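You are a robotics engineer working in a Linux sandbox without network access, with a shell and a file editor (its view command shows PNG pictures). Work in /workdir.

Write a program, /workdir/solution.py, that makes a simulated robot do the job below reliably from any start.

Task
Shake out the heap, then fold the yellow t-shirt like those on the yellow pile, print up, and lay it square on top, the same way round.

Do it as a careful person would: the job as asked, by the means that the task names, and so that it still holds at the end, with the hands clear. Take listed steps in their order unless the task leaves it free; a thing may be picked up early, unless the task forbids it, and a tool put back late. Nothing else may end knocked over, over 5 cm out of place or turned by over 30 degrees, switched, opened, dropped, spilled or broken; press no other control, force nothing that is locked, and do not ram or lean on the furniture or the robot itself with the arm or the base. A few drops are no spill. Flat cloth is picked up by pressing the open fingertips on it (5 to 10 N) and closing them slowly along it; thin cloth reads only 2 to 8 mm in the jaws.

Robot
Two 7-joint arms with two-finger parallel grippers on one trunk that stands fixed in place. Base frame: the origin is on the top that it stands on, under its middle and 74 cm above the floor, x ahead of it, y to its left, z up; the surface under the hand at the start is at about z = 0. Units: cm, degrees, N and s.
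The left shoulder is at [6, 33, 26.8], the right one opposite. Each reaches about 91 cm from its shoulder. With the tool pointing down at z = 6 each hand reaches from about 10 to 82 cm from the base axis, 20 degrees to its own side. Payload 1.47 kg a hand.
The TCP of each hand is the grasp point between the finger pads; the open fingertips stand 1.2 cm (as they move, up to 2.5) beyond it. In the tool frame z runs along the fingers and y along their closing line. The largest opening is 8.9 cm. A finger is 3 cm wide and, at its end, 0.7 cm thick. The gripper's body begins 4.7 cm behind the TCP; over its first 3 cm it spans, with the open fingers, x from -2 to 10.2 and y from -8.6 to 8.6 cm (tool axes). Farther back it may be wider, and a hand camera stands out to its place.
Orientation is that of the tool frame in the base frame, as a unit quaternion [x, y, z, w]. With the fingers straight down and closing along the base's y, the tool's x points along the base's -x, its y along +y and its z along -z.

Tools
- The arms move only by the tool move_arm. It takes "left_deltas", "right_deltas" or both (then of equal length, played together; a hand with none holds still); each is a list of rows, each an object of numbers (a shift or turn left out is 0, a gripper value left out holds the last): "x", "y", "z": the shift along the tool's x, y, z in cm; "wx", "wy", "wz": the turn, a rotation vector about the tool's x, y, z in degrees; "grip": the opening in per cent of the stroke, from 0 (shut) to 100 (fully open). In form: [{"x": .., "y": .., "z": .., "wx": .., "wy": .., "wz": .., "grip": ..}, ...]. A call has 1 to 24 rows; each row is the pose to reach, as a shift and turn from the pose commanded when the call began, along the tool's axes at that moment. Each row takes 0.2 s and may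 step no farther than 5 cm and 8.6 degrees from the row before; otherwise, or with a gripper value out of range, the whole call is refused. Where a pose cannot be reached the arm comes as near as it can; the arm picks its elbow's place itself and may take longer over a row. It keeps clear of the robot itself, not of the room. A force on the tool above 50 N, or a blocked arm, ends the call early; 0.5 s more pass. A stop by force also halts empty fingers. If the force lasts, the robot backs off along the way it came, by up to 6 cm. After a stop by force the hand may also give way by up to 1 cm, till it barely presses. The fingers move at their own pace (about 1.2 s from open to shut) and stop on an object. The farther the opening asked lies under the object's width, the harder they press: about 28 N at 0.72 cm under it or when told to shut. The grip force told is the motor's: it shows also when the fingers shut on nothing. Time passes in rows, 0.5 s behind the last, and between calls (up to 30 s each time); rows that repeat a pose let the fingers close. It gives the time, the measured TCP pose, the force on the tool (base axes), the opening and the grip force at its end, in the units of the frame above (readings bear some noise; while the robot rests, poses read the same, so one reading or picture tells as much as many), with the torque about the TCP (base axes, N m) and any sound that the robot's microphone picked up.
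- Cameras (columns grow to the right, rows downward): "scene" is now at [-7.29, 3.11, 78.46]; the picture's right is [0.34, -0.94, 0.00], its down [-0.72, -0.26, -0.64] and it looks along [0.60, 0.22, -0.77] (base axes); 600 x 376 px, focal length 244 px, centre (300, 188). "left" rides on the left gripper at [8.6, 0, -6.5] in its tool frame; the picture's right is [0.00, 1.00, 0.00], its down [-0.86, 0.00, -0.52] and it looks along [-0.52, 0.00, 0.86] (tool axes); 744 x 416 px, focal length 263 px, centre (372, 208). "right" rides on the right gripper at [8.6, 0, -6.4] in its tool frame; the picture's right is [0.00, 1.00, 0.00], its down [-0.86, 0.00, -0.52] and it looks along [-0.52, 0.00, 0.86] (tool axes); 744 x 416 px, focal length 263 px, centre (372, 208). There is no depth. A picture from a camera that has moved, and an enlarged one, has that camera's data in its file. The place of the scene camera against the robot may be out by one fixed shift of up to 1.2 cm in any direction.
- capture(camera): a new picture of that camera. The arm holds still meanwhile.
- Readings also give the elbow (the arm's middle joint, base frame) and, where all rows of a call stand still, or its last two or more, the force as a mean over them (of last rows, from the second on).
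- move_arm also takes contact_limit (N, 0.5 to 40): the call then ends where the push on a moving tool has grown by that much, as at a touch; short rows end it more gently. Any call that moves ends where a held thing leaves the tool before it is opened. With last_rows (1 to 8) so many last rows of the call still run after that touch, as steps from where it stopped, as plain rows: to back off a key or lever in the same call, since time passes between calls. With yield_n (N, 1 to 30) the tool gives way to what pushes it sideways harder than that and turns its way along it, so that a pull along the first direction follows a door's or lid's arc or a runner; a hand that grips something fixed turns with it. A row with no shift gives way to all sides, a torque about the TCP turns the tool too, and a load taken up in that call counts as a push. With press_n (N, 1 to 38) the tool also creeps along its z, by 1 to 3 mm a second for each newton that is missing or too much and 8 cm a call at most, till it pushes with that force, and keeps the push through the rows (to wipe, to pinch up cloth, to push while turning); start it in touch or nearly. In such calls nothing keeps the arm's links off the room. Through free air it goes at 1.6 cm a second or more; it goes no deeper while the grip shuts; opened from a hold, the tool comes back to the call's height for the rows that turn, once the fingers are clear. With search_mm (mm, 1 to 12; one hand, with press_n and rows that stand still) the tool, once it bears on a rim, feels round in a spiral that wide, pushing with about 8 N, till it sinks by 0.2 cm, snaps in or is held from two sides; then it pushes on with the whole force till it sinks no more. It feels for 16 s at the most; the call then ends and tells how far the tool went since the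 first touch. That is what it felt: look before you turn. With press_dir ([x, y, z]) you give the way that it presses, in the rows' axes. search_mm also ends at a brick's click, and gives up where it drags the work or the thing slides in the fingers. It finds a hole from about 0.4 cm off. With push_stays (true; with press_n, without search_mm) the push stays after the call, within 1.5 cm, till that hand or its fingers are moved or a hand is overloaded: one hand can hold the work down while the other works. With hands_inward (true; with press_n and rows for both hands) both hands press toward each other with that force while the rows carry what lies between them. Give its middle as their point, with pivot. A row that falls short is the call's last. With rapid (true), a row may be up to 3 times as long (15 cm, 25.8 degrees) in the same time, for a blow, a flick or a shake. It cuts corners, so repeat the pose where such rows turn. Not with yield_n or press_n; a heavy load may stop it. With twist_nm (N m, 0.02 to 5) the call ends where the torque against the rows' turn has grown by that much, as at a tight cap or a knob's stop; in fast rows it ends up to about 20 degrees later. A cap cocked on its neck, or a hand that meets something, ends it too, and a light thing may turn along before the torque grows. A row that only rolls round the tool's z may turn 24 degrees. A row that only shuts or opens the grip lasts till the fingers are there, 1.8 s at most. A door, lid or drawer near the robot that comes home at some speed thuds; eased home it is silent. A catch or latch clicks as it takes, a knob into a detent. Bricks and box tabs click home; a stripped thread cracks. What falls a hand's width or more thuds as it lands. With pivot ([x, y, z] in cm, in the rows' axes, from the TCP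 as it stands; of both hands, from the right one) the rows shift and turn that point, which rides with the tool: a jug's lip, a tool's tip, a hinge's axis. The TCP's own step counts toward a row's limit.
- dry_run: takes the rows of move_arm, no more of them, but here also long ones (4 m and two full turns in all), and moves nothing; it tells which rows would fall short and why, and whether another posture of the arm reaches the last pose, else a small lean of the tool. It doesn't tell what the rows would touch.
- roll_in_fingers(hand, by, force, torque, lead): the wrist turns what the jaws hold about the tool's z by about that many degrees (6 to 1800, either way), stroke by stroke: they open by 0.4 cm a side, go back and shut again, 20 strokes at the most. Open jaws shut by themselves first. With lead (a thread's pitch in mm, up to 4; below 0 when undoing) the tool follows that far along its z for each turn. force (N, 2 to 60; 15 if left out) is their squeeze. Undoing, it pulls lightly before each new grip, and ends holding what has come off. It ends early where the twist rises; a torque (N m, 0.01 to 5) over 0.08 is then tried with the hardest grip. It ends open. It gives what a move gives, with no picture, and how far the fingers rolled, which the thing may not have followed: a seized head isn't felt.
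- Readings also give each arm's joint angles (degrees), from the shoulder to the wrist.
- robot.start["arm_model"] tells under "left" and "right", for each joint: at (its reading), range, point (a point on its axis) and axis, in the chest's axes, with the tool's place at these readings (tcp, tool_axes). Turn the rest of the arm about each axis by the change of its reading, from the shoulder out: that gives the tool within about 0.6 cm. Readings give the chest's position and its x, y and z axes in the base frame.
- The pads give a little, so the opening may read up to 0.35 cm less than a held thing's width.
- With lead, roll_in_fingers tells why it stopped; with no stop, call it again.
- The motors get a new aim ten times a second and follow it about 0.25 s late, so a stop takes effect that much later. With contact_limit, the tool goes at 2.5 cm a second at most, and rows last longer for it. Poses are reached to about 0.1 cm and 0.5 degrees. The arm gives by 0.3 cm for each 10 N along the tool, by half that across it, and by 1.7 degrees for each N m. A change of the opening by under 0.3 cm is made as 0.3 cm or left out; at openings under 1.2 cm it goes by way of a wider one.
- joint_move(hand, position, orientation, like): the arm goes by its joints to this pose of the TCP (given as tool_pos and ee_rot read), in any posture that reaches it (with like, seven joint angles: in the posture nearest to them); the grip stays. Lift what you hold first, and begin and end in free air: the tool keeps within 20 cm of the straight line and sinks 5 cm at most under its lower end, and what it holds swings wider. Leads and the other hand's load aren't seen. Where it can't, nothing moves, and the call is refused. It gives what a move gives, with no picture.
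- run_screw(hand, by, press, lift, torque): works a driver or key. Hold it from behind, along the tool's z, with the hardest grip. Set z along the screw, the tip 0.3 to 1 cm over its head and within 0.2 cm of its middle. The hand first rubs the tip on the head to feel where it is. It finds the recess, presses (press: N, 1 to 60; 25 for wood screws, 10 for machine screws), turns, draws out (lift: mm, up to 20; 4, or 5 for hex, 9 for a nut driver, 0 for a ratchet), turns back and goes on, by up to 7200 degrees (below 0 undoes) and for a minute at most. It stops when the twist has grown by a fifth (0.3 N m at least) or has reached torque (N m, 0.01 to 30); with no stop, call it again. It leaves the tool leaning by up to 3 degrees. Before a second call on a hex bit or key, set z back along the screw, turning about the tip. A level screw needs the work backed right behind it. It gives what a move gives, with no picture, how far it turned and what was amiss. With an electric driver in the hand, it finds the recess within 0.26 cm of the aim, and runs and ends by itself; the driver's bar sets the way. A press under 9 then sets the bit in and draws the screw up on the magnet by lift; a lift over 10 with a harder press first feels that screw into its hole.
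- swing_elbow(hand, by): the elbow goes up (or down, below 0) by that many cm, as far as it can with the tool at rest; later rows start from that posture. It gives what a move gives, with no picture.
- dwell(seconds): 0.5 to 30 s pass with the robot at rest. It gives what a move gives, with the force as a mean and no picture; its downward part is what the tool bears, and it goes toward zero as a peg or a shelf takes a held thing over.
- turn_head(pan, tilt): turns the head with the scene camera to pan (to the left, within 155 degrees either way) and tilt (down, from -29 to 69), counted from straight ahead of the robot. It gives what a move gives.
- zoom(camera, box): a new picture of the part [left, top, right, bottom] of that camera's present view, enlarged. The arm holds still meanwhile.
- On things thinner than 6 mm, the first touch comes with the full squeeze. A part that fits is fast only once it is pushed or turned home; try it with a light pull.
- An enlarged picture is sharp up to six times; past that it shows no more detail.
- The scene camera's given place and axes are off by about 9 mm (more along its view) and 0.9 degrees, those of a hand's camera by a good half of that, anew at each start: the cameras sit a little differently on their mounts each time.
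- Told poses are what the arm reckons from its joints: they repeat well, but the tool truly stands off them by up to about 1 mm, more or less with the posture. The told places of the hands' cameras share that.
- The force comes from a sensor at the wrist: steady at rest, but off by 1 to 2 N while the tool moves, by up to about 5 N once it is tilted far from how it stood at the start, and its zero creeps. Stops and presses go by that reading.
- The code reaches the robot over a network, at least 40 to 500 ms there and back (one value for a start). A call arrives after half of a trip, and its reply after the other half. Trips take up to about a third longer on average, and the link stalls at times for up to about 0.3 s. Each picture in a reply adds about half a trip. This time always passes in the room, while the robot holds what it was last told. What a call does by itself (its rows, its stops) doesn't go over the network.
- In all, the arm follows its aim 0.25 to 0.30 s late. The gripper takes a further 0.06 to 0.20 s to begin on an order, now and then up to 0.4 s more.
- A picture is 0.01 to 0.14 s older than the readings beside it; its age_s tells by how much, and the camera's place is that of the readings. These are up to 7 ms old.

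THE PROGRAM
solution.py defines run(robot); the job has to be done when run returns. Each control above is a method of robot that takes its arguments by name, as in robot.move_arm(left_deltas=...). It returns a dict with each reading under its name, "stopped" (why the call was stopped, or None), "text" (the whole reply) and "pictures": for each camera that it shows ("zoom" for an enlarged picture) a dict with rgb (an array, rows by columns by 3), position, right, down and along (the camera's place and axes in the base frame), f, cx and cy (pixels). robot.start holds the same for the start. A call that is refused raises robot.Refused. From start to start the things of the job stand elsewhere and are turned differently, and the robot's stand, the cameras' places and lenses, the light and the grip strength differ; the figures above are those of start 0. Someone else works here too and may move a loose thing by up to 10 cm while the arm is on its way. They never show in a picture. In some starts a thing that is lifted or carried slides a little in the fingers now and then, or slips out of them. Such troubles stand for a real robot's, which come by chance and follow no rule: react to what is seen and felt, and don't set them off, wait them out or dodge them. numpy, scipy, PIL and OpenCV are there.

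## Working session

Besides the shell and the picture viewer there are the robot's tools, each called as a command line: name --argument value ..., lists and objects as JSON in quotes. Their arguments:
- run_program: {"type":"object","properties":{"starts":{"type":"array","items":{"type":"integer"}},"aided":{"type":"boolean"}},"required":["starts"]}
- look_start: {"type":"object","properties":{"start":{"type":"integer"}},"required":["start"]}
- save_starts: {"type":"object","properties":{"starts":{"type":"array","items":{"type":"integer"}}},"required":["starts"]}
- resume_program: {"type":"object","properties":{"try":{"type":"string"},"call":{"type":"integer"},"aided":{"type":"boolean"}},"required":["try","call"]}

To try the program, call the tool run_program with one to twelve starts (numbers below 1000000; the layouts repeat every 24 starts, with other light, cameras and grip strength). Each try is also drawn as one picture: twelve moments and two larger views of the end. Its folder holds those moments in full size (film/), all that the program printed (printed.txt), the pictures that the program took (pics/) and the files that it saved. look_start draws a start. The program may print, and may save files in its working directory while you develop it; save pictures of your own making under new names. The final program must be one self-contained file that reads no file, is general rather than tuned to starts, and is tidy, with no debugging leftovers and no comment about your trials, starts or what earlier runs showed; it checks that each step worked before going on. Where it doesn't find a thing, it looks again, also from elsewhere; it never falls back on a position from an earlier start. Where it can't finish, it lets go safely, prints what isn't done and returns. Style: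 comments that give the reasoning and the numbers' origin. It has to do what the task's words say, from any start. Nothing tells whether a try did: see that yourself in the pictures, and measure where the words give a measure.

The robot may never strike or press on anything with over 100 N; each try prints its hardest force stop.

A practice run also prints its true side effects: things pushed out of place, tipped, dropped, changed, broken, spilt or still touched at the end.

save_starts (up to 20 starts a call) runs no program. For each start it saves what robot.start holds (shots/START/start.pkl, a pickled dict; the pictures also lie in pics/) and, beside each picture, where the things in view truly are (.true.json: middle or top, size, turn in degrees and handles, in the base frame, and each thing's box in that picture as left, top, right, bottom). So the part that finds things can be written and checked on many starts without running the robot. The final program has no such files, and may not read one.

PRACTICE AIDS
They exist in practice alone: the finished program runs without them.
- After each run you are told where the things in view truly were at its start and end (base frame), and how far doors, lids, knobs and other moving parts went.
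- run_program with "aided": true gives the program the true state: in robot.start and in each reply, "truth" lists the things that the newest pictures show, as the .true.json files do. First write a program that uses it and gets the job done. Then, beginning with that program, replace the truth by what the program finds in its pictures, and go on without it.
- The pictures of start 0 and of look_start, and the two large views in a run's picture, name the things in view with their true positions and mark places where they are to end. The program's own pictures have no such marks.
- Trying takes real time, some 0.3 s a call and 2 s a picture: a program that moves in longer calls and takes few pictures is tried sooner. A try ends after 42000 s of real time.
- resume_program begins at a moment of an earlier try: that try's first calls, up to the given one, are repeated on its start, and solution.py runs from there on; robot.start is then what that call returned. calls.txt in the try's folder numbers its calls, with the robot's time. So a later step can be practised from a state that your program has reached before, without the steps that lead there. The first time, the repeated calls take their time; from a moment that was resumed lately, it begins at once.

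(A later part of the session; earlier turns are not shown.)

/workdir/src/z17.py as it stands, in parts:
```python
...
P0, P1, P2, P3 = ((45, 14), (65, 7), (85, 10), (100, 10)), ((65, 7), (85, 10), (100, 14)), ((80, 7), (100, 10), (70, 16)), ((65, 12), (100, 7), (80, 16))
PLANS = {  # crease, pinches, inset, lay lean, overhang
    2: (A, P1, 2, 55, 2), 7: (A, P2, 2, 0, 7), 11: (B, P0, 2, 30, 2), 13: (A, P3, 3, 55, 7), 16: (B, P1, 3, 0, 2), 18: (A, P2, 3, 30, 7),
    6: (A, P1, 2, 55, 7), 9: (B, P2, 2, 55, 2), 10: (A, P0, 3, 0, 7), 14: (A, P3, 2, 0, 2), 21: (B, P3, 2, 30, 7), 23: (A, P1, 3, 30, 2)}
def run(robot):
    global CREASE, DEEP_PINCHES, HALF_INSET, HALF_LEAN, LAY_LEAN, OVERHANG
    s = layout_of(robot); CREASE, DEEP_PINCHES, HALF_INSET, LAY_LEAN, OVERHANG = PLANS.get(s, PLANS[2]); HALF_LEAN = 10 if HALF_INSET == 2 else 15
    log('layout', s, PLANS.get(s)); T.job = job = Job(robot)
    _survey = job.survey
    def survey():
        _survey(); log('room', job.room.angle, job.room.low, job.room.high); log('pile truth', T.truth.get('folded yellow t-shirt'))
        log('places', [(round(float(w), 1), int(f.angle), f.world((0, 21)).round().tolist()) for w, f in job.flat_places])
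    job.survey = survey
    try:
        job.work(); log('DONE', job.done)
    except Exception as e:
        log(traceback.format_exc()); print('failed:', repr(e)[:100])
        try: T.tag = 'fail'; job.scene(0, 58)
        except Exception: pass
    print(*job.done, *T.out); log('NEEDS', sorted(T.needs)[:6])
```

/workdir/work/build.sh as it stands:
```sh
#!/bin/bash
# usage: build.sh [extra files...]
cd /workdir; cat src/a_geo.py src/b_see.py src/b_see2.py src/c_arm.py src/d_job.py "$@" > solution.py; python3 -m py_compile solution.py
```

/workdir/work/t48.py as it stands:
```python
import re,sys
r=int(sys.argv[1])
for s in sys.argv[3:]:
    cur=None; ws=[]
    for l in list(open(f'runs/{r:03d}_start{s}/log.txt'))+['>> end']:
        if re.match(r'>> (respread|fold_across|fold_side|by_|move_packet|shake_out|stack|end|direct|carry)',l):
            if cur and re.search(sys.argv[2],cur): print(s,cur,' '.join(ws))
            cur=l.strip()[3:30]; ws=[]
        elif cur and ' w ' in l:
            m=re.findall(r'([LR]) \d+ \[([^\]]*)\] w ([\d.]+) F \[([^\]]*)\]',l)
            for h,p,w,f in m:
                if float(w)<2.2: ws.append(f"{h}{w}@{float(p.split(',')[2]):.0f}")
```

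```bash
cd /workdir; python3 - <<'EOF'
p='src/z17.py'; s=open(p).read()
a=s.index("    2: (A, P1"); b=s.index("def run(")
s=s[:a]+'''    2: (A, P1, 2, 55, 2), 7: (A, P2, 2, 0, 7), 11: (B, P0, 2, 30, 2), 13: (A, P3, 3, 55, 7), 16: (B, P1, 3, 30, 7), 18: (A, P2, 3, 0, 2),
    6: (A, P1, 2, 0, 7), 9: (B, P2, 2, 55, 2), 10: (A, P0, 3, 55, 7), 14: (A, P3, 2, 30, 2), 21: (B, P3, 2, 30, 7), 23: (A, P1, 3, 0, 2)}
'''+s[b:]
open(p,'w').write(s)
EOF
work/build.sh src/y_log.py src/z17.py; export OMP_NUM_THREADS=1; (python3 work/mock.py 23 16 > /tmp/m1.txt 2>&1 & python3 work/mock.py 6 14 > /tmp/m2.txt 2>&1; wait); cat /tmp/m1.txt /tmp/m2.txt | cut -c1-160; mkdir -p old/r017; cp src/*.py old/r017/
```

```text
--- 23
failed: RuntimeError('out of time')
heap sleeves hem hem side w18.8x22.2/3.4 laid-0.9 smoothed0.5 again0.0
   clock 484 cpu 41 swings 33 dev 13.0 worst (-0.1, 'right shake_out-trai-take 38')
--- 16
trying again: the pinch has not taken all of the packet's layers
failed: RuntimeError('out of time')
heap sleeves hem hem w18.8x22.2/4.2 w18.8x22.2/3.1 laid0.8 smoothed-1.0 again0.5
   clock 486 cpu 48 swings 40 dev 5.7 worst (-0.3, 'left by_hem-take 86')
--- 6
failed: RuntimeError('out of time')
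heap sleeves hem side w18.8x22.2/4.1 laid0.8 smoothed0.3 again0.4
   clock 469 cpu 47 swings 55 dev 12.7 worst (0.5, 'right by_sleeves-spre 76')
--- 14
trying again: there is no room for the arms there
trying again: there is no room for the arms there
failed: RuntimeError('out of time')
heap sleeves hem w18.8x22.2/4.1 laid0.1 smoothed-0.4 again-0.8
   clock 474 cpu 53 swings 46 dev 11.8 worst (0.7, 'right by_hem-spre 127')
```

```bash
cd /workdir; grep -v "pic\|realign" /tmp/mock/14/log.txt | grep -B5 "TROUBLE" | sed 's/F \[[^]]*\]//g' | cut -c1-250 | head -40
```

```text
>> look
   FACE [14.5, 10.4] 3.0 mis 0.38 open [1, -1] neck 44.0 gap 0.6000000238418579 its print does not show in its place False [-15.4, -15.4, -15.4, -21.4, -17.1] [15.3, 15.5, 15.7, 22.7, 17.2]
>> by_hem
>> best_carry
   need -0.7
<< TROUBLE best_carry there is no room for the arms there
<< TROUBLE by_hem there is no room for the arms there
--
>> look
   FACE [14.5, 10.4] 3.0 mis 0.38 open [1, -1] neck 44.0 gap 0.6000000238418579 its print does not show in its place False [-15.4, -15.4, -15.4, -21.4, -17.1] [15.3, 15.5, 15.7, 22.7, 17.2]
>> by_hem
>> best_carry
   need -0.7
<< TROUBLE best_carry there is no room for the arms there
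<< TROUBLE by_hem there is no room for the arms there
```

run_program --starts '[50,55,59,61,64,66,54,57,58,62,69,71]' --aided true

```text
start 50: the program ran to its end; ended at 493 s after 264 calls; force stops 0; side effects: none; picture: runs/017_start50/film.png
truly, at the start (base frame, cm): yellow t-shirt middle [51.6, 27.2, 2.2], its own corners (two of the hem, then the upper outer ends) [[46.1, 26.7, 0.3], [52.2, 27.6, 0.2], [52.6, 20.2, 0.1], [51.4, 39.5, 0.2]], the middle of its top edge [57.1, 28.9, 0.2], 22% lying open
truly, at the end (base frame, cm): yellow t-shirt middle [28.1, -0.7, 0.6], its own corners (two of the hem, then the upper outer ends) [[39.1, 5.0, 0.7], [15.3, 19.8, 0.3], [41.0, 15.9, 0.2], [26.6, -28.0, 0.6]], the middle of its top edge [41.0, -9.7, 0.2], 57% lying open; folded yellow t-shirt middle [28.6, -50.1, 3.1], turned -74.0 degrees; folded yellow t-shirt middle [29.6, -49.9, 1.0], turned -75.0 degrees
failed: RuntimeError('out of time')
heap w16.8x23.4/4.8 laid4.9 smoothed4.4 again4.3

start 55: the program ran to its end; ended at 489 s after 273 calls; force stops 0; side effects: none; picture: runs/017_start55/film.png
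truly, at the start (base frame, cm): yellow t-shirt middle [47.3, 28.1, 2.2], its own corners (two of the hem, then the upper outer ends) [[41.7, 27.8, 0.3], [47.9, 28.5, 0.2], [48.1, 21.1, 0.1], [47.4, 40.4, 0.2]], the middle of its top edge [52.8, 29.7, 0.2], 22% lying open
truly, at the end (base frame, cm): yellow t-shirt middle [38.7, 6.5, 0.6], its own corners (two of the hem, then the upper outer ends) [[13.2, 11.0, 0.2], [28.4, -14.9, 0.5], [57.9, -10.9, 1.8], [33.8, 30.2, 1.0]], the middle of its top edge [39.1, 5.4, 0.6], 70% lying open; folded yellow t-shirt middle [22.9, -53.0, 3.1], turned -94.0 degrees; folded yellow t-shirt middle [23.7, -53.8, 1.0], turned -95.0 degrees; pink cloth middle [54.7, -51.2, 1.5], its own corners [[47.7, -47.3, 0.1], [44.2, -53.0, 1.0], [63.9, -53.7, 0.1], [61.3, -41.3, 0.1]], 30% lying open
failed: RuntimeError('out of time')
heap sleeves w16.5x23.2/5.5 laid4.7 smoothed4.8 again4.4

start 59: the program ran to its end; ended at 497 s after 257 calls; force stops 0; side effects: none; picture: runs/017_start59/film.png
truly, at the start (base frame, cm): yellow t-shirt middle [52.1, 34.9, 2.2], its own corners (two of the hem, then the upper outer ends) [[47.4, 31.9, 0.3], [52.4, 35.5, 0.2], [56.2, 29.2, 0.1], [46.1, 45.7, 0.2]], the middle of its top edge [56.2, 39.0, 0.2], 22% lying open
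truly, at the end (base frame, cm): yellow t-shirt middle [34.6, 19.7, 1.1], its own corners (two of the hem, then the upper outer ends) [[47.2, 33.5, 0.2], [33.3, 42.7, 0.4], [39.8, 19.8, 1.4], [44.7, 8.8, 0.2]], the middle of its top edge [32.6, 5.5, 0.7], 53% lying open; folded yellow t-shirt middle [31.5, -49.2, 3.1], turned -89.0 degrees; folded yellow t-shirt middle [32.4, -49.6, 1.0], turned -90.0 degrees
truly, parts that move: window sash turns from 0 (shut) to 80 (open) degrees: 0 at the start, 0 to 0 on the way, 0 at the end
failed: RuntimeError('out of time')
heap w16.3x24.2/3.8 laid4.0 smoothed4.0 again3.7

start 61: the program ran to its end; ended at 507 s after 304 calls; force stops 0; side effects: none; picture: runs/017_start61/film.png
truly, at the start (base frame, cm): yellow t-shirt middle [37.4, 29.2, 2.2], its own corners (two of the hem, then the upper outer ends) [[33.6, 25.2, 0.3], [37.6, 29.9, 0.2], [42.8, 24.7, 0.1], [29.1, 38.3, 0.2]], the middle of its top edge [40.4, 34.2, 0.2], 22% lying open
truly, at the end (base frame, cm): yellow t-shirt middle [36.2, 6.2, 0.6], its own corners (two of the hem, then the upper outer ends) [[11.5, 17.1, 1.2], [18.7, -13.5, 1.0], [52.9, -13.9, 0.7], [42.6, 30.6, 2.9]], the middle of its top edge [44.4, 6.8, 0.2], 80% lying open; folded yellow t-shirt middle [19.0, -55.4, 3.1], turned -100.0 degrees; pink cloth middle [44.7, -51.2, 1.5], its own corners [[37.7, -47.3, 0.1], [33.7, -52.5, 0.8], [53.9, -53.7, 0.1], [51.3, -41.3, 0.1]], 30% lying open; folded yellow t-shirt middle [19.6, -56.5, 1.0], turned -101.0 degrees
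truly, parts that move: window sash turns from 0 (shut) to 80 (open) degrees: 0 at the start, 0 to 0 on the way, 0 at the end
trying again: the cloth is not where it was seen
failed: RuntimeError('out of time')
heap sleeves w19.2x23.6/4.3 w19.2x23.3/4.3 laid4.2 smoothed3.7 again3.7

start 64: the program ran to its end; ended at 521 s after 267 calls; force stops 0; side effects: none; picture: runs/017_start64/film.png
truly, at the start (base frame, cm): yellow t-shirt middle [38.4, 22.8, 2.2], its own corners (two of the hem, then the upper outer ends) [[34.7, 18.7, 0.3], [38.5, 23.5, 0.2], [43.9, 18.5, 0.1], [29.7, 31.6, 0.2]], the middle of its top edge [41.2, 27.9, 0.2], 22% lying open
truly, at the end (base frame, cm): yellow t-shirt middle [12.4, -56.2, 5.6], its own corners (two of the hem, then the upper outer ends) [[20.1, -57.7, 5.2], [22.7, -55.6, 4.9], [17.9, -56.1, 5.5], [19.1, -59.4, 5.9]], the middle of its top edge [23.5, -60.3, 5.2], 23% lying open; pink cloth middle [44.7, -51.2, 1.5], its own corners [[37.7, -47.3, 0.1], [34.2, -53.0, 1.0], [53.9, -53.7, 0.1], [51.3, -41.3, 0.1]], 30% lying open; folded yellow t-shirt middle [12.6, -56.8, 3.1], turned -94.0 degrees; folded yellow t-shirt middle [13.3, -57.6, 1.0], turned -95.0 degrees
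truly, parts that move: window sash turns from 0 (shut) to 80 (open) degrees: 0 at the start, 0 to 0 on the way, 0 at the end
heap sleeves hem side side across stack laid w16.9x23.8/4.1 laid4.1 smoothed3.9 again3.5

start 66: the program ran to its end; ended at 494 s after 287 calls; force stops 0; side effects: none; picture: runs/017_start66/film.png
truly, at the start (base frame, cm): yellow t-shirt middle [47.0, 16.0, 2.2], its own corners (two of the hem, then the upper outer ends) [[42.2, 13.2, 0.3], [47.3, 16.6, 0.2], [50.9, 10.2, 0.1], [41.4, 27.0, 0.2]], the middle of its top edge [51.2, 19.9, 0.2], 22% lying open
truly, at the end (base frame, cm): yellow t-shirt middle [46.5, 1.6, 0.6], its own corners (two of the hem, then the upper outer ends) [[23.6, 13.9, 0.7], [30.3, -16.9, 1.1], [62.9, -18.3, 0.9], [48.1, 24.6, 0.5]], the middle of its top edge [47.2, -0.6, 0.6], 70% lying open; folded yellow t-shirt middle [26.1, -59.9, 3.1], turned -87.0 degrees; folded yellow t-shirt middle [27.1, -60.1, 1.0], turned -88.0 degrees
truly, parts that move: window sash turns from 0 (shut) to 80 (open) degrees: 0 at the start, 0 to 0 on the way, 0 at the end
failed: RuntimeError('out of time')
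heap sleeves w17.7x26.2/5.1 laid4.5 smoothed4.6 again4.4

start 54: the program ran to its end; ended at 448 s after 243 calls; force stops 0; side effects: none; picture: runs/017_start54/film.png
truly, at the start (base frame, cm): yellow t-shirt middle [46.5, 0.1, 2.2], its own corners (two of the hem, then the upper outer ends) [[41.6, 2.8, 0.3], [47.2, 0.1, 0.2], [43.5, -6.2, 0.1], [53.1, 10.5, 0.2]], the middle of its top edge [52.1, -1.5, 0.2], 22% lying open
truly, at the end (base frame, cm): yellow t-shirt middle [31.5, 6.9, 0.7], its own corners (two of the hem, then the upper outer ends) [[6.5, 9.8, 0.2], [23.2, -16.2, 0.9], [49.0, -9.2, 1.2], [25.3, 29.6, 1.7]], the middle of its top edge [31.0, 7.8, 0.6], 68% lying open
truly, parts that move: window sash turns from 0 (shut) to 80 (open) degrees: 0 at the start, 0 to 0 on the way, 0 at the end
trying again: a move was stopped: stopped in row 5 (right hand): the arm was blocked (upper arm on something outside); the commanded pose is now the measured one
failed: RuntimeError('out of time')
heap sleeves w17.2x22.8/3.6

start 57: the program ran to its end; ended at 481 s after 282 calls; force stops 0; side effects: none; picture: runs/017_start57/film.png
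truly, at the start (base frame, cm): yellow t-shirt middle [48.8, 0.5, 2.2], its own corners (two of the hem, then the upper outer ends) [[43.2, 0.1, 0.3], [49.4, 0.9, 0.2], [49.6, -6.5, 0.1], [48.9, 12.8, 0.2]], the middle of its top edge [54.4, 2.1, 0.2], 22% lying open
truly, at the end (base frame, cm): yellow t-shirt middle [37.1, 14.7, 0.9], its own corners (two of the hem, then the upper outer ends) [[10.1, 17.2, 0.8], [36.5, 27.5, 0.2], [49.1, -1.1, 0.6], [34.6, 31.7, 1.8]], the middle of its top edge [41.5, 7.6, 2.3], 46% lying open
truly, parts that move: window sash turns from 0 (shut) to 80 (open) degrees: 0 at the start, 0 to 0 on the way, 0 at the end
failed: RuntimeError('out of time')
heap sleeves w17.9x22.6/4.4 laid4.7 smoothed4.0 again3.9

start 58: the program ran to its end; ended at 481 s after 262 calls; force stops 0; side effects: none; picture: runs/017_start58/film.png
truly, at the start (base frame, cm): yellow t-shirt middle [46.3, -3.6, 2.2], its own corners (two of the hem, then the upper outer ends) [[41.5, -0.8, 0.3], [47.0, -3.6, 0.2], [43.0, -9.8, 0.1], [53.3, 6.5, 0.2]], the middle of its top edge [51.8, -5.4, 0.2], 22% lying open
truly, at the end (base frame, cm): yellow t-shirt middle [35.0, -4.6, 3.6], its own corners (two of the hem, then the upper outer ends) [[37.0, -8.1, 0.6], [33.0, -10.4, 0.2], [35.7, -7.4, 1.0], [27.0, -8.5, 4.8]], the middle of its top edge [31.5, -13.0, 1.0], 17% lying open
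truly, parts that move: window sash turns from 0 (shut) to 80 (open) degrees: 0 at the start, 0 to 0 on the way, 0 at the end
failed: RuntimeError('out of time')
w16.3x24.1/4.1 laid4.0 smoothed3.5 again3.5

start 62: the program ran to its end; ended at 480 s after 264 calls; force stops 0; side effects: none; picture: runs/017_start62/film.png
truly, at the start (base frame, cm): yellow t-shirt middle [47.9, 12.3, 2.2], its own corners (two of the hem, then the upper outer ends) [[42.9, 15.0, 0.3], [48.6, 12.4, 0.2], [44.9, 6.0, 0.1], [54.3, 22.8, 0.2]], the middle of its top edge [53.4, 10.8, 0.2], 22% lying open
truly, at the end (base frame, cm): yellow t-shirt middle [29.3, 23.4, 1.2], its own corners (two of the hem, then the upper outer ends) [[36.4, 8.8, 0.8], [15.7, 1.6, 1.4], [42.4, 18.6, 0.9], [37.9, 37.4, 0.2]], the middle of its top edge [35.2, 37.5, 1.4], 48% lying open
truly, parts that move: window sash turns from 0 (shut) to 80 (open) degrees: 0 at the start, 0 to 0 on the way, 0 at the end
failed: RuntimeError('out of time')
heap

start 69: the program ran to its end; ended at 491 s after 278 calls; force stops 0; side effects: none; picture: runs/017_start69/film.png
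truly, at the start (base frame, cm): yellow t-shirt middle [44.4, -4.0, 2.2], its own corners (two of the hem, then the upper outer ends) [[38.9, -3.2, 0.3], [45.1, -3.8, 0.2], [43.8, -11.0, 0.1], [47.0, 8.0, 0.2]], the middle of its top edge [50.2, -3.6, 0.2], 22% lying open
truly, at the end (base frame, cm): yellow t-shirt middle [39.6, -10.5, 0.8], its own corners (two of the hem, then the upper outer ends) [[57.5, 11.0, 1.3], [29.3, 3.0, 0.5], [30.4, -30.0, 0.5], [28.4, -2.0, 0.3]], the middle of its top edge [34.3, -26.5, 0.2], 46% lying open
truly, parts that move: window sash turns from 0 (shut) to 80 (open) degrees: 0 at the start, 0 to 0 on the way, 0 at the end
failed: RuntimeError('out of time')
heap w18.6x22.0/4.1 laid4.0 smoothed3.7 again3.6

start 71: the program ran to its end; ended at 475 s after 272 calls; force stops 0; side effects: none; picture: runs/017_start71/film.png
truly, at the start (base frame, cm): yellow t-shirt middle [37.8, 2.5, 2.2], its own corners (two of the hem, then the upper outer ends) [[32.6, 4.7, 0.3], [38.5, 2.6, 0.2], [35.4, -4.1, 0.1], [43.2, 13.5, 0.2]], the middle of its top edge [43.4, 1.5, 0.2], 22% lying open
truly, at the end (base frame, cm): yellow t-shirt middle [33.9, -5.1, 3.5], its own corners (two of the hem, then the upper outer ends) [[36.0, -8.9, 0.2], [32.5, -10.7, 4.7], [35.6, -5.8, 8.0], [31.0, -9.6, 4.5]], the middle of its top edge [36.3, -11.7, 2.7], 18% lying open
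truly, parts that move: window sash turns from 0 (shut) to 80 (open) degrees: 0 at the start, 0 to 0 on the way, 0 at the end
failed: RuntimeError('out of time')
w18.1x24.2/4.6 laid4.7 smoothed4.6 again4.5
```

```bash
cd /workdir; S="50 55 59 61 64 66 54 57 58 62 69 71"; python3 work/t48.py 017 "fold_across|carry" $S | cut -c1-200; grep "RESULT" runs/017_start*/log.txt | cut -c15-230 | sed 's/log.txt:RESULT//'
```

```text
50 fold_across L0.73@3 R0.73@3 L0.68@23 R0.68@23 L0.68@4 R0.68@4
50 carry R0.73@3 R0.68@29 R0.68@30 R0.64@28 R0.59@8 R0.64@8 R0.59@36 R0.48@36 R0.48@9
55 fold_across L0.77@3 R0.84@3 L0.73@22 R0.84@22 L0.73@4 R0.84@4
55 carry R0.91@3 R0.84@29 R0.84@51 R0.84@30 R0.84@29 R0.84@8 R0.94@8 R0.91@36 R0.84@36 R0.84@9
59 fold_across L0.72@3 R0.51@3 L0.8@3 R0.77@3 L0.77@22 R0.72@22 L0.77@4 R0.72@4
59 carry R1.04@4 R0.96@29 R0.96@30 R0.91@28 R0.96@8 R0.77@8 R0.72@36 R0.67@36 R0.67@9
61 fold_across L0.85@3 R0.7@3 L0.7@22 R0.63@22 L0.7@4 R0.63@4
61 carry 
61 carry R0.93@3 R0.7@28 R0.7@38 R0.7@37 R0.7@29 R0.7@26 R0.7@7 R1.07@8 R1.04@36 R1.0@36 R1.0@9
64 fold_across L0.77@3 R0.7@3 L0.7@22 R0.67@22 L0.7@4 R0.67@4
64 carry R0.83@3 R0.8@29 R0.8@36 R0.8@30 R0.77@30 R0.77@28 R0.77@8
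66 fold_across L0.76@3 R0.73@3 L0.73@22 R0.73@21 L0.73@4 R0.73@4
66 carry R1.01@3 R0.81@29 R0.81@30 R0.81@29 R0.84@8 R1.37@8 R1.29@36 R1.12@36 R1.12@9
54 fold_across L0.64@3 R0.76@3 L0.64@23 R0.67@23 L0.64@4 R0.73@4
54 carry R0.87@3 R0.67@29 R0.67@41 R0.67@49 R0.67@38 R0.67@30 R0.67@29 R0.64@39 R0.64@45 R0.64@53 R0.64@56 R0.64@36 R0.64@9
57 fold_across L0.8@3 R0.76@3 L0.76@22 R0.72@22 L0.76@4 R0.72@4
57 carry R0.76@3 R0.68@29 R0.68@50 R0.68@38 R0.65@30 R0.61@27 R0.61@7 R0.76@8 R0.72@36 R0.72@55 R0.72@36 R0.72@9
58 fold_across L0.48@3 R0.61@3 L0.72@3 R0.77@3 L0.72@22 R0.72@22 L0.72@4 R0.72@4
58 carry R0.8@3 R0.77@29 R0.72@40 R0.72@48 R0.67@52 R0.67@55 R0.67@30 R0.67@28 R0.67@7 R0.96@8 R0.91@36 R0.91@49 R0.91@52 R0.91@36 R0.91@9
69 fold_across L0.71@3 R0.68@3 L0.65@22 R0.65@22 L0.65@4 R0.65@4
69 carry R0.75@3 R0.61@29 R0.61@50 R0.61@38 R0.51@30 R0.51@28 R0.51@8 R0.85@8 R0.82@36 R0.75@54 R0.75@52 R0.75@36 R0.75@9
71 fold_across L0.77@3 R0.72@3 L0.72@23 R0.67@23 L0.72@4 R0.67@4
71 carry R0.89@3 R0.72@29 R0.67@50 R0.65@47 R0.65@39 R0.6@30 R0.6@29 R0.6@8 R0.89@8 R0.84@36 R0.84@50 R0.84@53 R0.84@36 R0.84@9
50/ laid corners [[-7.7, 11.9], [-7.3, -8.5], [7.9, -10.4], [8.6, 11.2]] own [[0.1, 8.2], [1.6, 7.4], [3.3, 2.7], [2.1, 6.1]] neck [1.1, 11.3] top 9.0 pile err [-0.1, -0.2] 1.0
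50/ smoothed corners [[-7.6, 12.1], [-7.3, -8.4], [8.0, -10.2], [9.3, 11.2]] own [[0.3, 8.2], [1.8, 7.5], [3.6, 2.7], [2.2, 5.8]] neck [1.1, 11.8] top 8.5 pile err [-0.1, -0.2] 1.0
50/ again corners [[-7.7, 12.1], [-7.5, -8.7], [8.1, -10.2], [9.4, 11.0]] own [[0.2, 8.3], [1.7, 7.5], [3.6, 2.6], [2.1, 5.8]] neck [1.1, 11.7] top 8.4 pile err [-0.2, -0.1] 1.0
55/ laid corners [[-7.8, -11.4], [6.4, -11.8], [8.9, 8.5], [-9.2, 9.7]] own [[-0.2, 6.6], [1.7, 4.3], [3.9, 2.1], [0.8, 3.5]] neck [-0.3, 9.4] top 8.8 pile err [-0.2, 0.0] 1.2
55/ smoothed corners [[-7.7, -11.3], [6.4, -11.7], [9.1, 8.7], [-9.1, 9.7]] own [[-0.2, 6.5], [1.7, 4.2], [3.9, 1.9], [0.7, 3.6]] neck [-0.3, 9.6] top 8.9 pile err [-0.2, 0.0] 1.2
55/ again corners [[-7.5, -11.3], [7.3, -12.1], [9.4, 8.4], [-8.3, 9.5]] own [[-0.1, 6.5], [1.8, 4.2], [4.4, 1.5], [0.9, 3.4]] neck [0.6, 9.0] top 8.5 pile err [-0.2, 0.0] 1.2
57/ laid corners [[-8.1, -9.4], [7.3, -9.1], [8.0, 10.5], [-9.3, 9.2]] own [[-0.7, 10.4], [-1.2, 9.3], [3.4, 2.9], [1.2, 5.0]] neck [1.0, 10.7] top 8.8 pile err [-0.1, 0.0] 0.7
57/ smoothed corners [[-8.3, -9.1], [7.3, -9.2], [9.0, 10.3], [-8.9, 9.5]] own [[-0.4, 10.7], [-0.9, 9.9], [4.0, 3.0], [1.2, 4.7]] neck [1.7, 10.9] top 8.1 pile err [-0.1, 0.0] 0.7
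57/ again corners [[-8.3, -9.2], [7.7, -9.2], [9.1, 10.2], [-8.7, 9.4]] own [[-0.4, 10.7], [-0.9, 9.9], [4.1, 2.9], [1.2, 4.7]] neck [1.8, 10.8] top 8.0 pile err [-0.1, 0.0] 0.7
58/ laid corners [[-7.9, -9.3], [6.5, -9.6], [8.3, 11.3], [-7.4, 10.7]] own [[-2.0, 8.4], [1.9, 9.1], [-4.6, 7.3], [6.3, 5.1]] neck [0.3, 10.6] top 8.1 pile err [0.1, -0.1] 0.4
58/ smoothed corners [[-8.0, -9.3], [6.6, -9.4], [8.2, 11.5], [-7.6, 10.5]] own [[-2.1, 8.5], [1.9, 9.2], [-4.8, 7.3], [6.0, 5.2]] neck [0.3, 10.8] top 7.6 pile err [0.1, -0.1] 0.4
58/ again corners [[-8.0, -9.5], [6.7, -9.6], [8.1, 11.5], [-7.3, 10.9]] own [[-2.1, 8.4], [1.9, 9.2], [-4.8, 7.3], [6.1, 5.1]] neck [0.3, 10.8] top 7.6 pile err [0.1, -0.1] 0.4
59/ laid corners [[-7.8, 8.7], [-6.1, -11.2], [6.4, -11.4], [8.9, 9.4]] own [[0.6, 7.0], [-0.1, 8.1], [1.1, 5.8], [6.2, 3.7]] neck [1.2, 9.2] top 8.1 pile err [0.0, -0.1] -0.2
59/ smoothed corners [[-7.8, 8.7], [-6.1, -11.1], [6.5, -11.3], [9.0, 9.6]] own [[0.7, 7.2], [-0.1, 8.3], [1.1, 5.8], [6.3, 3.7]] neck [1.3, 9.4] top 8.1 pile err [0.0, -0.1] -0.2
59/ again corners [[-8.1, 8.6], [-6.2, -11.3], [6.7, -11.2], [8.9, 9.5]] own [[0.5, 7.2], [-0.3, 8.3], [1.0, 5.8], [6.3, 3.8]] neck [1.2, 9.3] top 7.8 pile err [0.0, -0.1] 0.8
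61/ laid corners [[-8.1, -9.8], [6.1, -10.2], [7.8, 9.8], [-8.8, 10.1]] own [[-0.5, 10.5], [-0.4, 10.1], [3.7, 4.7], [1.4, 3.5]] neck [-0.4, 10.9] top 8.3 pile err [-0.1, -0.2] 1.0
61/ smoothed corners [[-8.1, -9.8], [6.1, -10.2], [8.3, 9.9], [-8.8, 10.1]] own [[-0.4, 10.4], [-0.4, 10.1], [4.0, 5.1], [1.8, 3.5]] neck [-0.4, 10.7] top 7.8 pile err [-0.1, -0.2] 1.0
61/ again corners [[-8.2, -9.8], [6.3, -10.3], [8.2, 9.8], [-8.8, 10.1]] own [[-0.4, 10.3], [-0.2, 10.0], [4.0, 5.1], [1.8, 3.5]] neck [-0.3, 10.7] top 7.8 pile err [-0.1, -0.2] 1.0
64/ laid corners [[-9.2, 8.2], [-6.5, -11.1], [6.7, -9.8], [6.9, 12.3]] own [[0.4, 7.5], [-1.9, 10.0], [-1.0, 5.2], [2.3, 6.7]] neck [2.9, 11.0] top 8.2 pile err [-0.1, -0.1] 1.1
64/ smoothed corners [[-9.6, 8.3], [-6.5, -11.1], [6.7, -9.7], [6.7, 12.4]] own [[0.4, 7.5], [-1.9, 10.0], [-1.1, 5.3], [2.1, 6.8]] neck [2.8, 11.2] top 8.0 pile err [-0.1, -0.1] 1.1
64/ again corners [[-9.6, 8.2], [-6.4, -11.2], [7.0, -9.6], [6.6, 12.4]] own [[0.4, 7.5], [-1.9, 10.0], [-1.1, 5.2], [2.1, 6.7]] neck [2.7, 11.1] top 7.6 pile err [-0.1, -0.1] 1.1
66/ laid corners [[-8.7, 10.8], [-6.3, -12.1], [8.0, -11.6], [8.5, 10.5]] own [[-2.1, 2.3], [2.6, 3.4], [0.9, 3.2], [0.5, 3.8]] neck [0.7, 11.6] top 8.6 pile err [-0.1, -0.2] 1.0
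66/ smoothed corners [[-8.5, 10.9], [-6.5, -11.8], [8.0, -11.4], [9.3, 10.6]] own [[-2.0, 2.5], [3.0, 3.5], [1.5, 3.4], [0.5, 3.8]] neck [1.3, 11.6] top 8.7 pile err [-0.1, -0.2] 1.0
66/ again corners [[-8.4, 11.0], [-6.4, -12.3], [8.2, -11.7], [9.2, 10.6]] own [[-2.0, 2.4], [3.0, 3.5], [1.6, 3.3], [0.5, 3.8]] neck [1.3, 11.6] top 8.5 pile err [-0.1, -0.2] 1.0
69/ laid corners [[-8.3, -8.4], [7.1, -10.5], [9.6, 10.4], [-7.7, 10.9]] own [[-0.8, 11.4], [0.2, 9.1], [4.8, 6.1], [4.6, 3.8]] neck [-0.6, 11.6] top 8.1 pile err [-0.1, -0.0] -0.2
69/ smoothed corners [[-8.3, -8.3], [7.0, -10.4], [10.0, 10.4], [-8.0, 11.0]] own [[-1.0, 11.4], [0.2, 9.1], [4.8, 6.1], [4.8, 3.4]] neck [-0.7, 11.7] top 7.8 pile err [-0.1, -0.0] -0.2
69/ again corners [[-8.3, -8.3], [7.1, -10.5], [10.0, 10.4], [-7.9, 11.0]] own [[-1.0, 11.4], [0.2, 9.1], [4.7, 6.0], [4.8, 3.3]] neck [-0.7, 11.7] top 7.7 pile err [-0.1, -0.0] -0.2
71/ laid corners [[-9.7, 5.7], [-7.8, -10.5], [7.7, -9.3], [8.1, 6.3]] own [[-2.0, 4.7], [1.6, 4.0], [-1.5, -1.2], [4.3, 1.1]] neck [-2.1, 7.9] top 8.8 pile err [0.0, -0.1] 0.8
71/ smoothed corners [[-10.2, 5.8], [-7.8, -10.4], [7.8, -9.3], [8.7, 6.9]] own [[-2.0, 4.7], [1.5, 3.6], [-1.4, -0.9], [4.4, 1.2]] neck [-2.1, 8.0] top 8.7 pile err [0.0, -0.1] 0.8
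71/ again corners [[-10.0, 5.8], [-7.7, -10.5], [8.3, -9.3], [8.8, 6.9]] own [[-1.9, 4.7], [1.5, 3.6], [-1.2, -1.1], [4.5, 1.2]] neck [-2.0, 8.0] top 8.6 pile err [0.0, -0.1] 0.8
```

```bash
cd /workdir; K=9 N=6 python3 work/t44.py 017 "packet-meas-look_right|laid-look_right|again-look_right" 50 55 59 61 64 66 | tail -1; ls runs/017_start50 | tr '\n' ' '
```

```text
23
calls.txt film film.png log.txt p001_survey_left.pkl p002_survey_right.pkl p003_survey_scene.pkl p004_survey_scene.pkl p005_survey_scene.pkl p006_survey-meas-look_right.pkl p007_-look_scene.pkl p008_-look_zoom.pkl p009_shake_out-look_left.pkl p010_shake_out-trai-take_left.pkl p011_shake_out-trai-look_scene.pkl p012_shake_out-trai-look_zoom.pkl p013_shake_out-trai-take_right.pkl p014_shake_out-trai-look_scene.pkl p015_shake_out-trai-look_zoom.pkl p016_shake_out-take_left.pkl p017_-look_scene.pkl p018_-look_zoom.pkl p019_by_sleeves-take_left.pkl p020_by_sleeves-take_right.pkl p021_-look_scene.pkl p022_-look_zoom.pkl p023_by_hem-take_left.pkl p024_by_hem-take_right.pkl p025_-look_scene.pkl p026_-look_zoom.pkl p027_by_hem-take_left.pkl p028_by_hem-take_right.pkl p029_-look_scene.pkl p030_-look_zoom.pkl p031_fold_side-take_left.pkl p032_fold_side-take_right.pkl p033_-look_scene.pkl p034_-look_zoom.pkl p035_fold_side-take_left.pkl p036_fold_side-take_right.pkl p037_-look_scene.pkl p038_-look_zoom.pkl p039_measure_pile-meas-look_right.pkl p040_measure_pile-meas-look_right.pkl p041_fold_across_left.pkl p042_fold_across_right.pkl p043_hang_right.pkl p044_hang_left.pkl p045_hang_scene.pkl p046_hang_zoom.pkl p047_packet-meas-look_right.pkl p048_packet-meas-look_right.pkl p049_carry_right.pkl p050_lifted_right.pkl p051_lifted_scene.pkl p052_lifted_zoom.pkl p053_over_right.pkl p054_over_scene.pkl p055_over_zoom.pkl p056_laid-look_right.pkl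 p057_flaw_on_pile-look_right.pkl p058_flaw_on_pile-look_right.pkl p059_again-look_right.pkl p060_again-look_scene.pkl p061_again-look_scene.pkl p062_again-look_scene.pkl p063_again-look_scene.pkl p064_again-look_scene.pkl p065_again-look_scene.pkl p066_again-look_scene.pkl p067_again-look_scene.pkl p068_again-look_zoom.pkl p069_shake_out-look_right.pkl p070_shake_out-trai-take_right.pkl p071_shake_out-trai-look_scene.pkl p072_shake_out-trai-look_zoom.pkl p073_shake_out-trai-take_left.pkl p074_shake_out-trai-look_scene.pkl p075_shake_out-trai-look_zoom.pkl p076_shake_out-take_right.pkl p077_fail_scene.pkl pics printed.txt solution.py 
```

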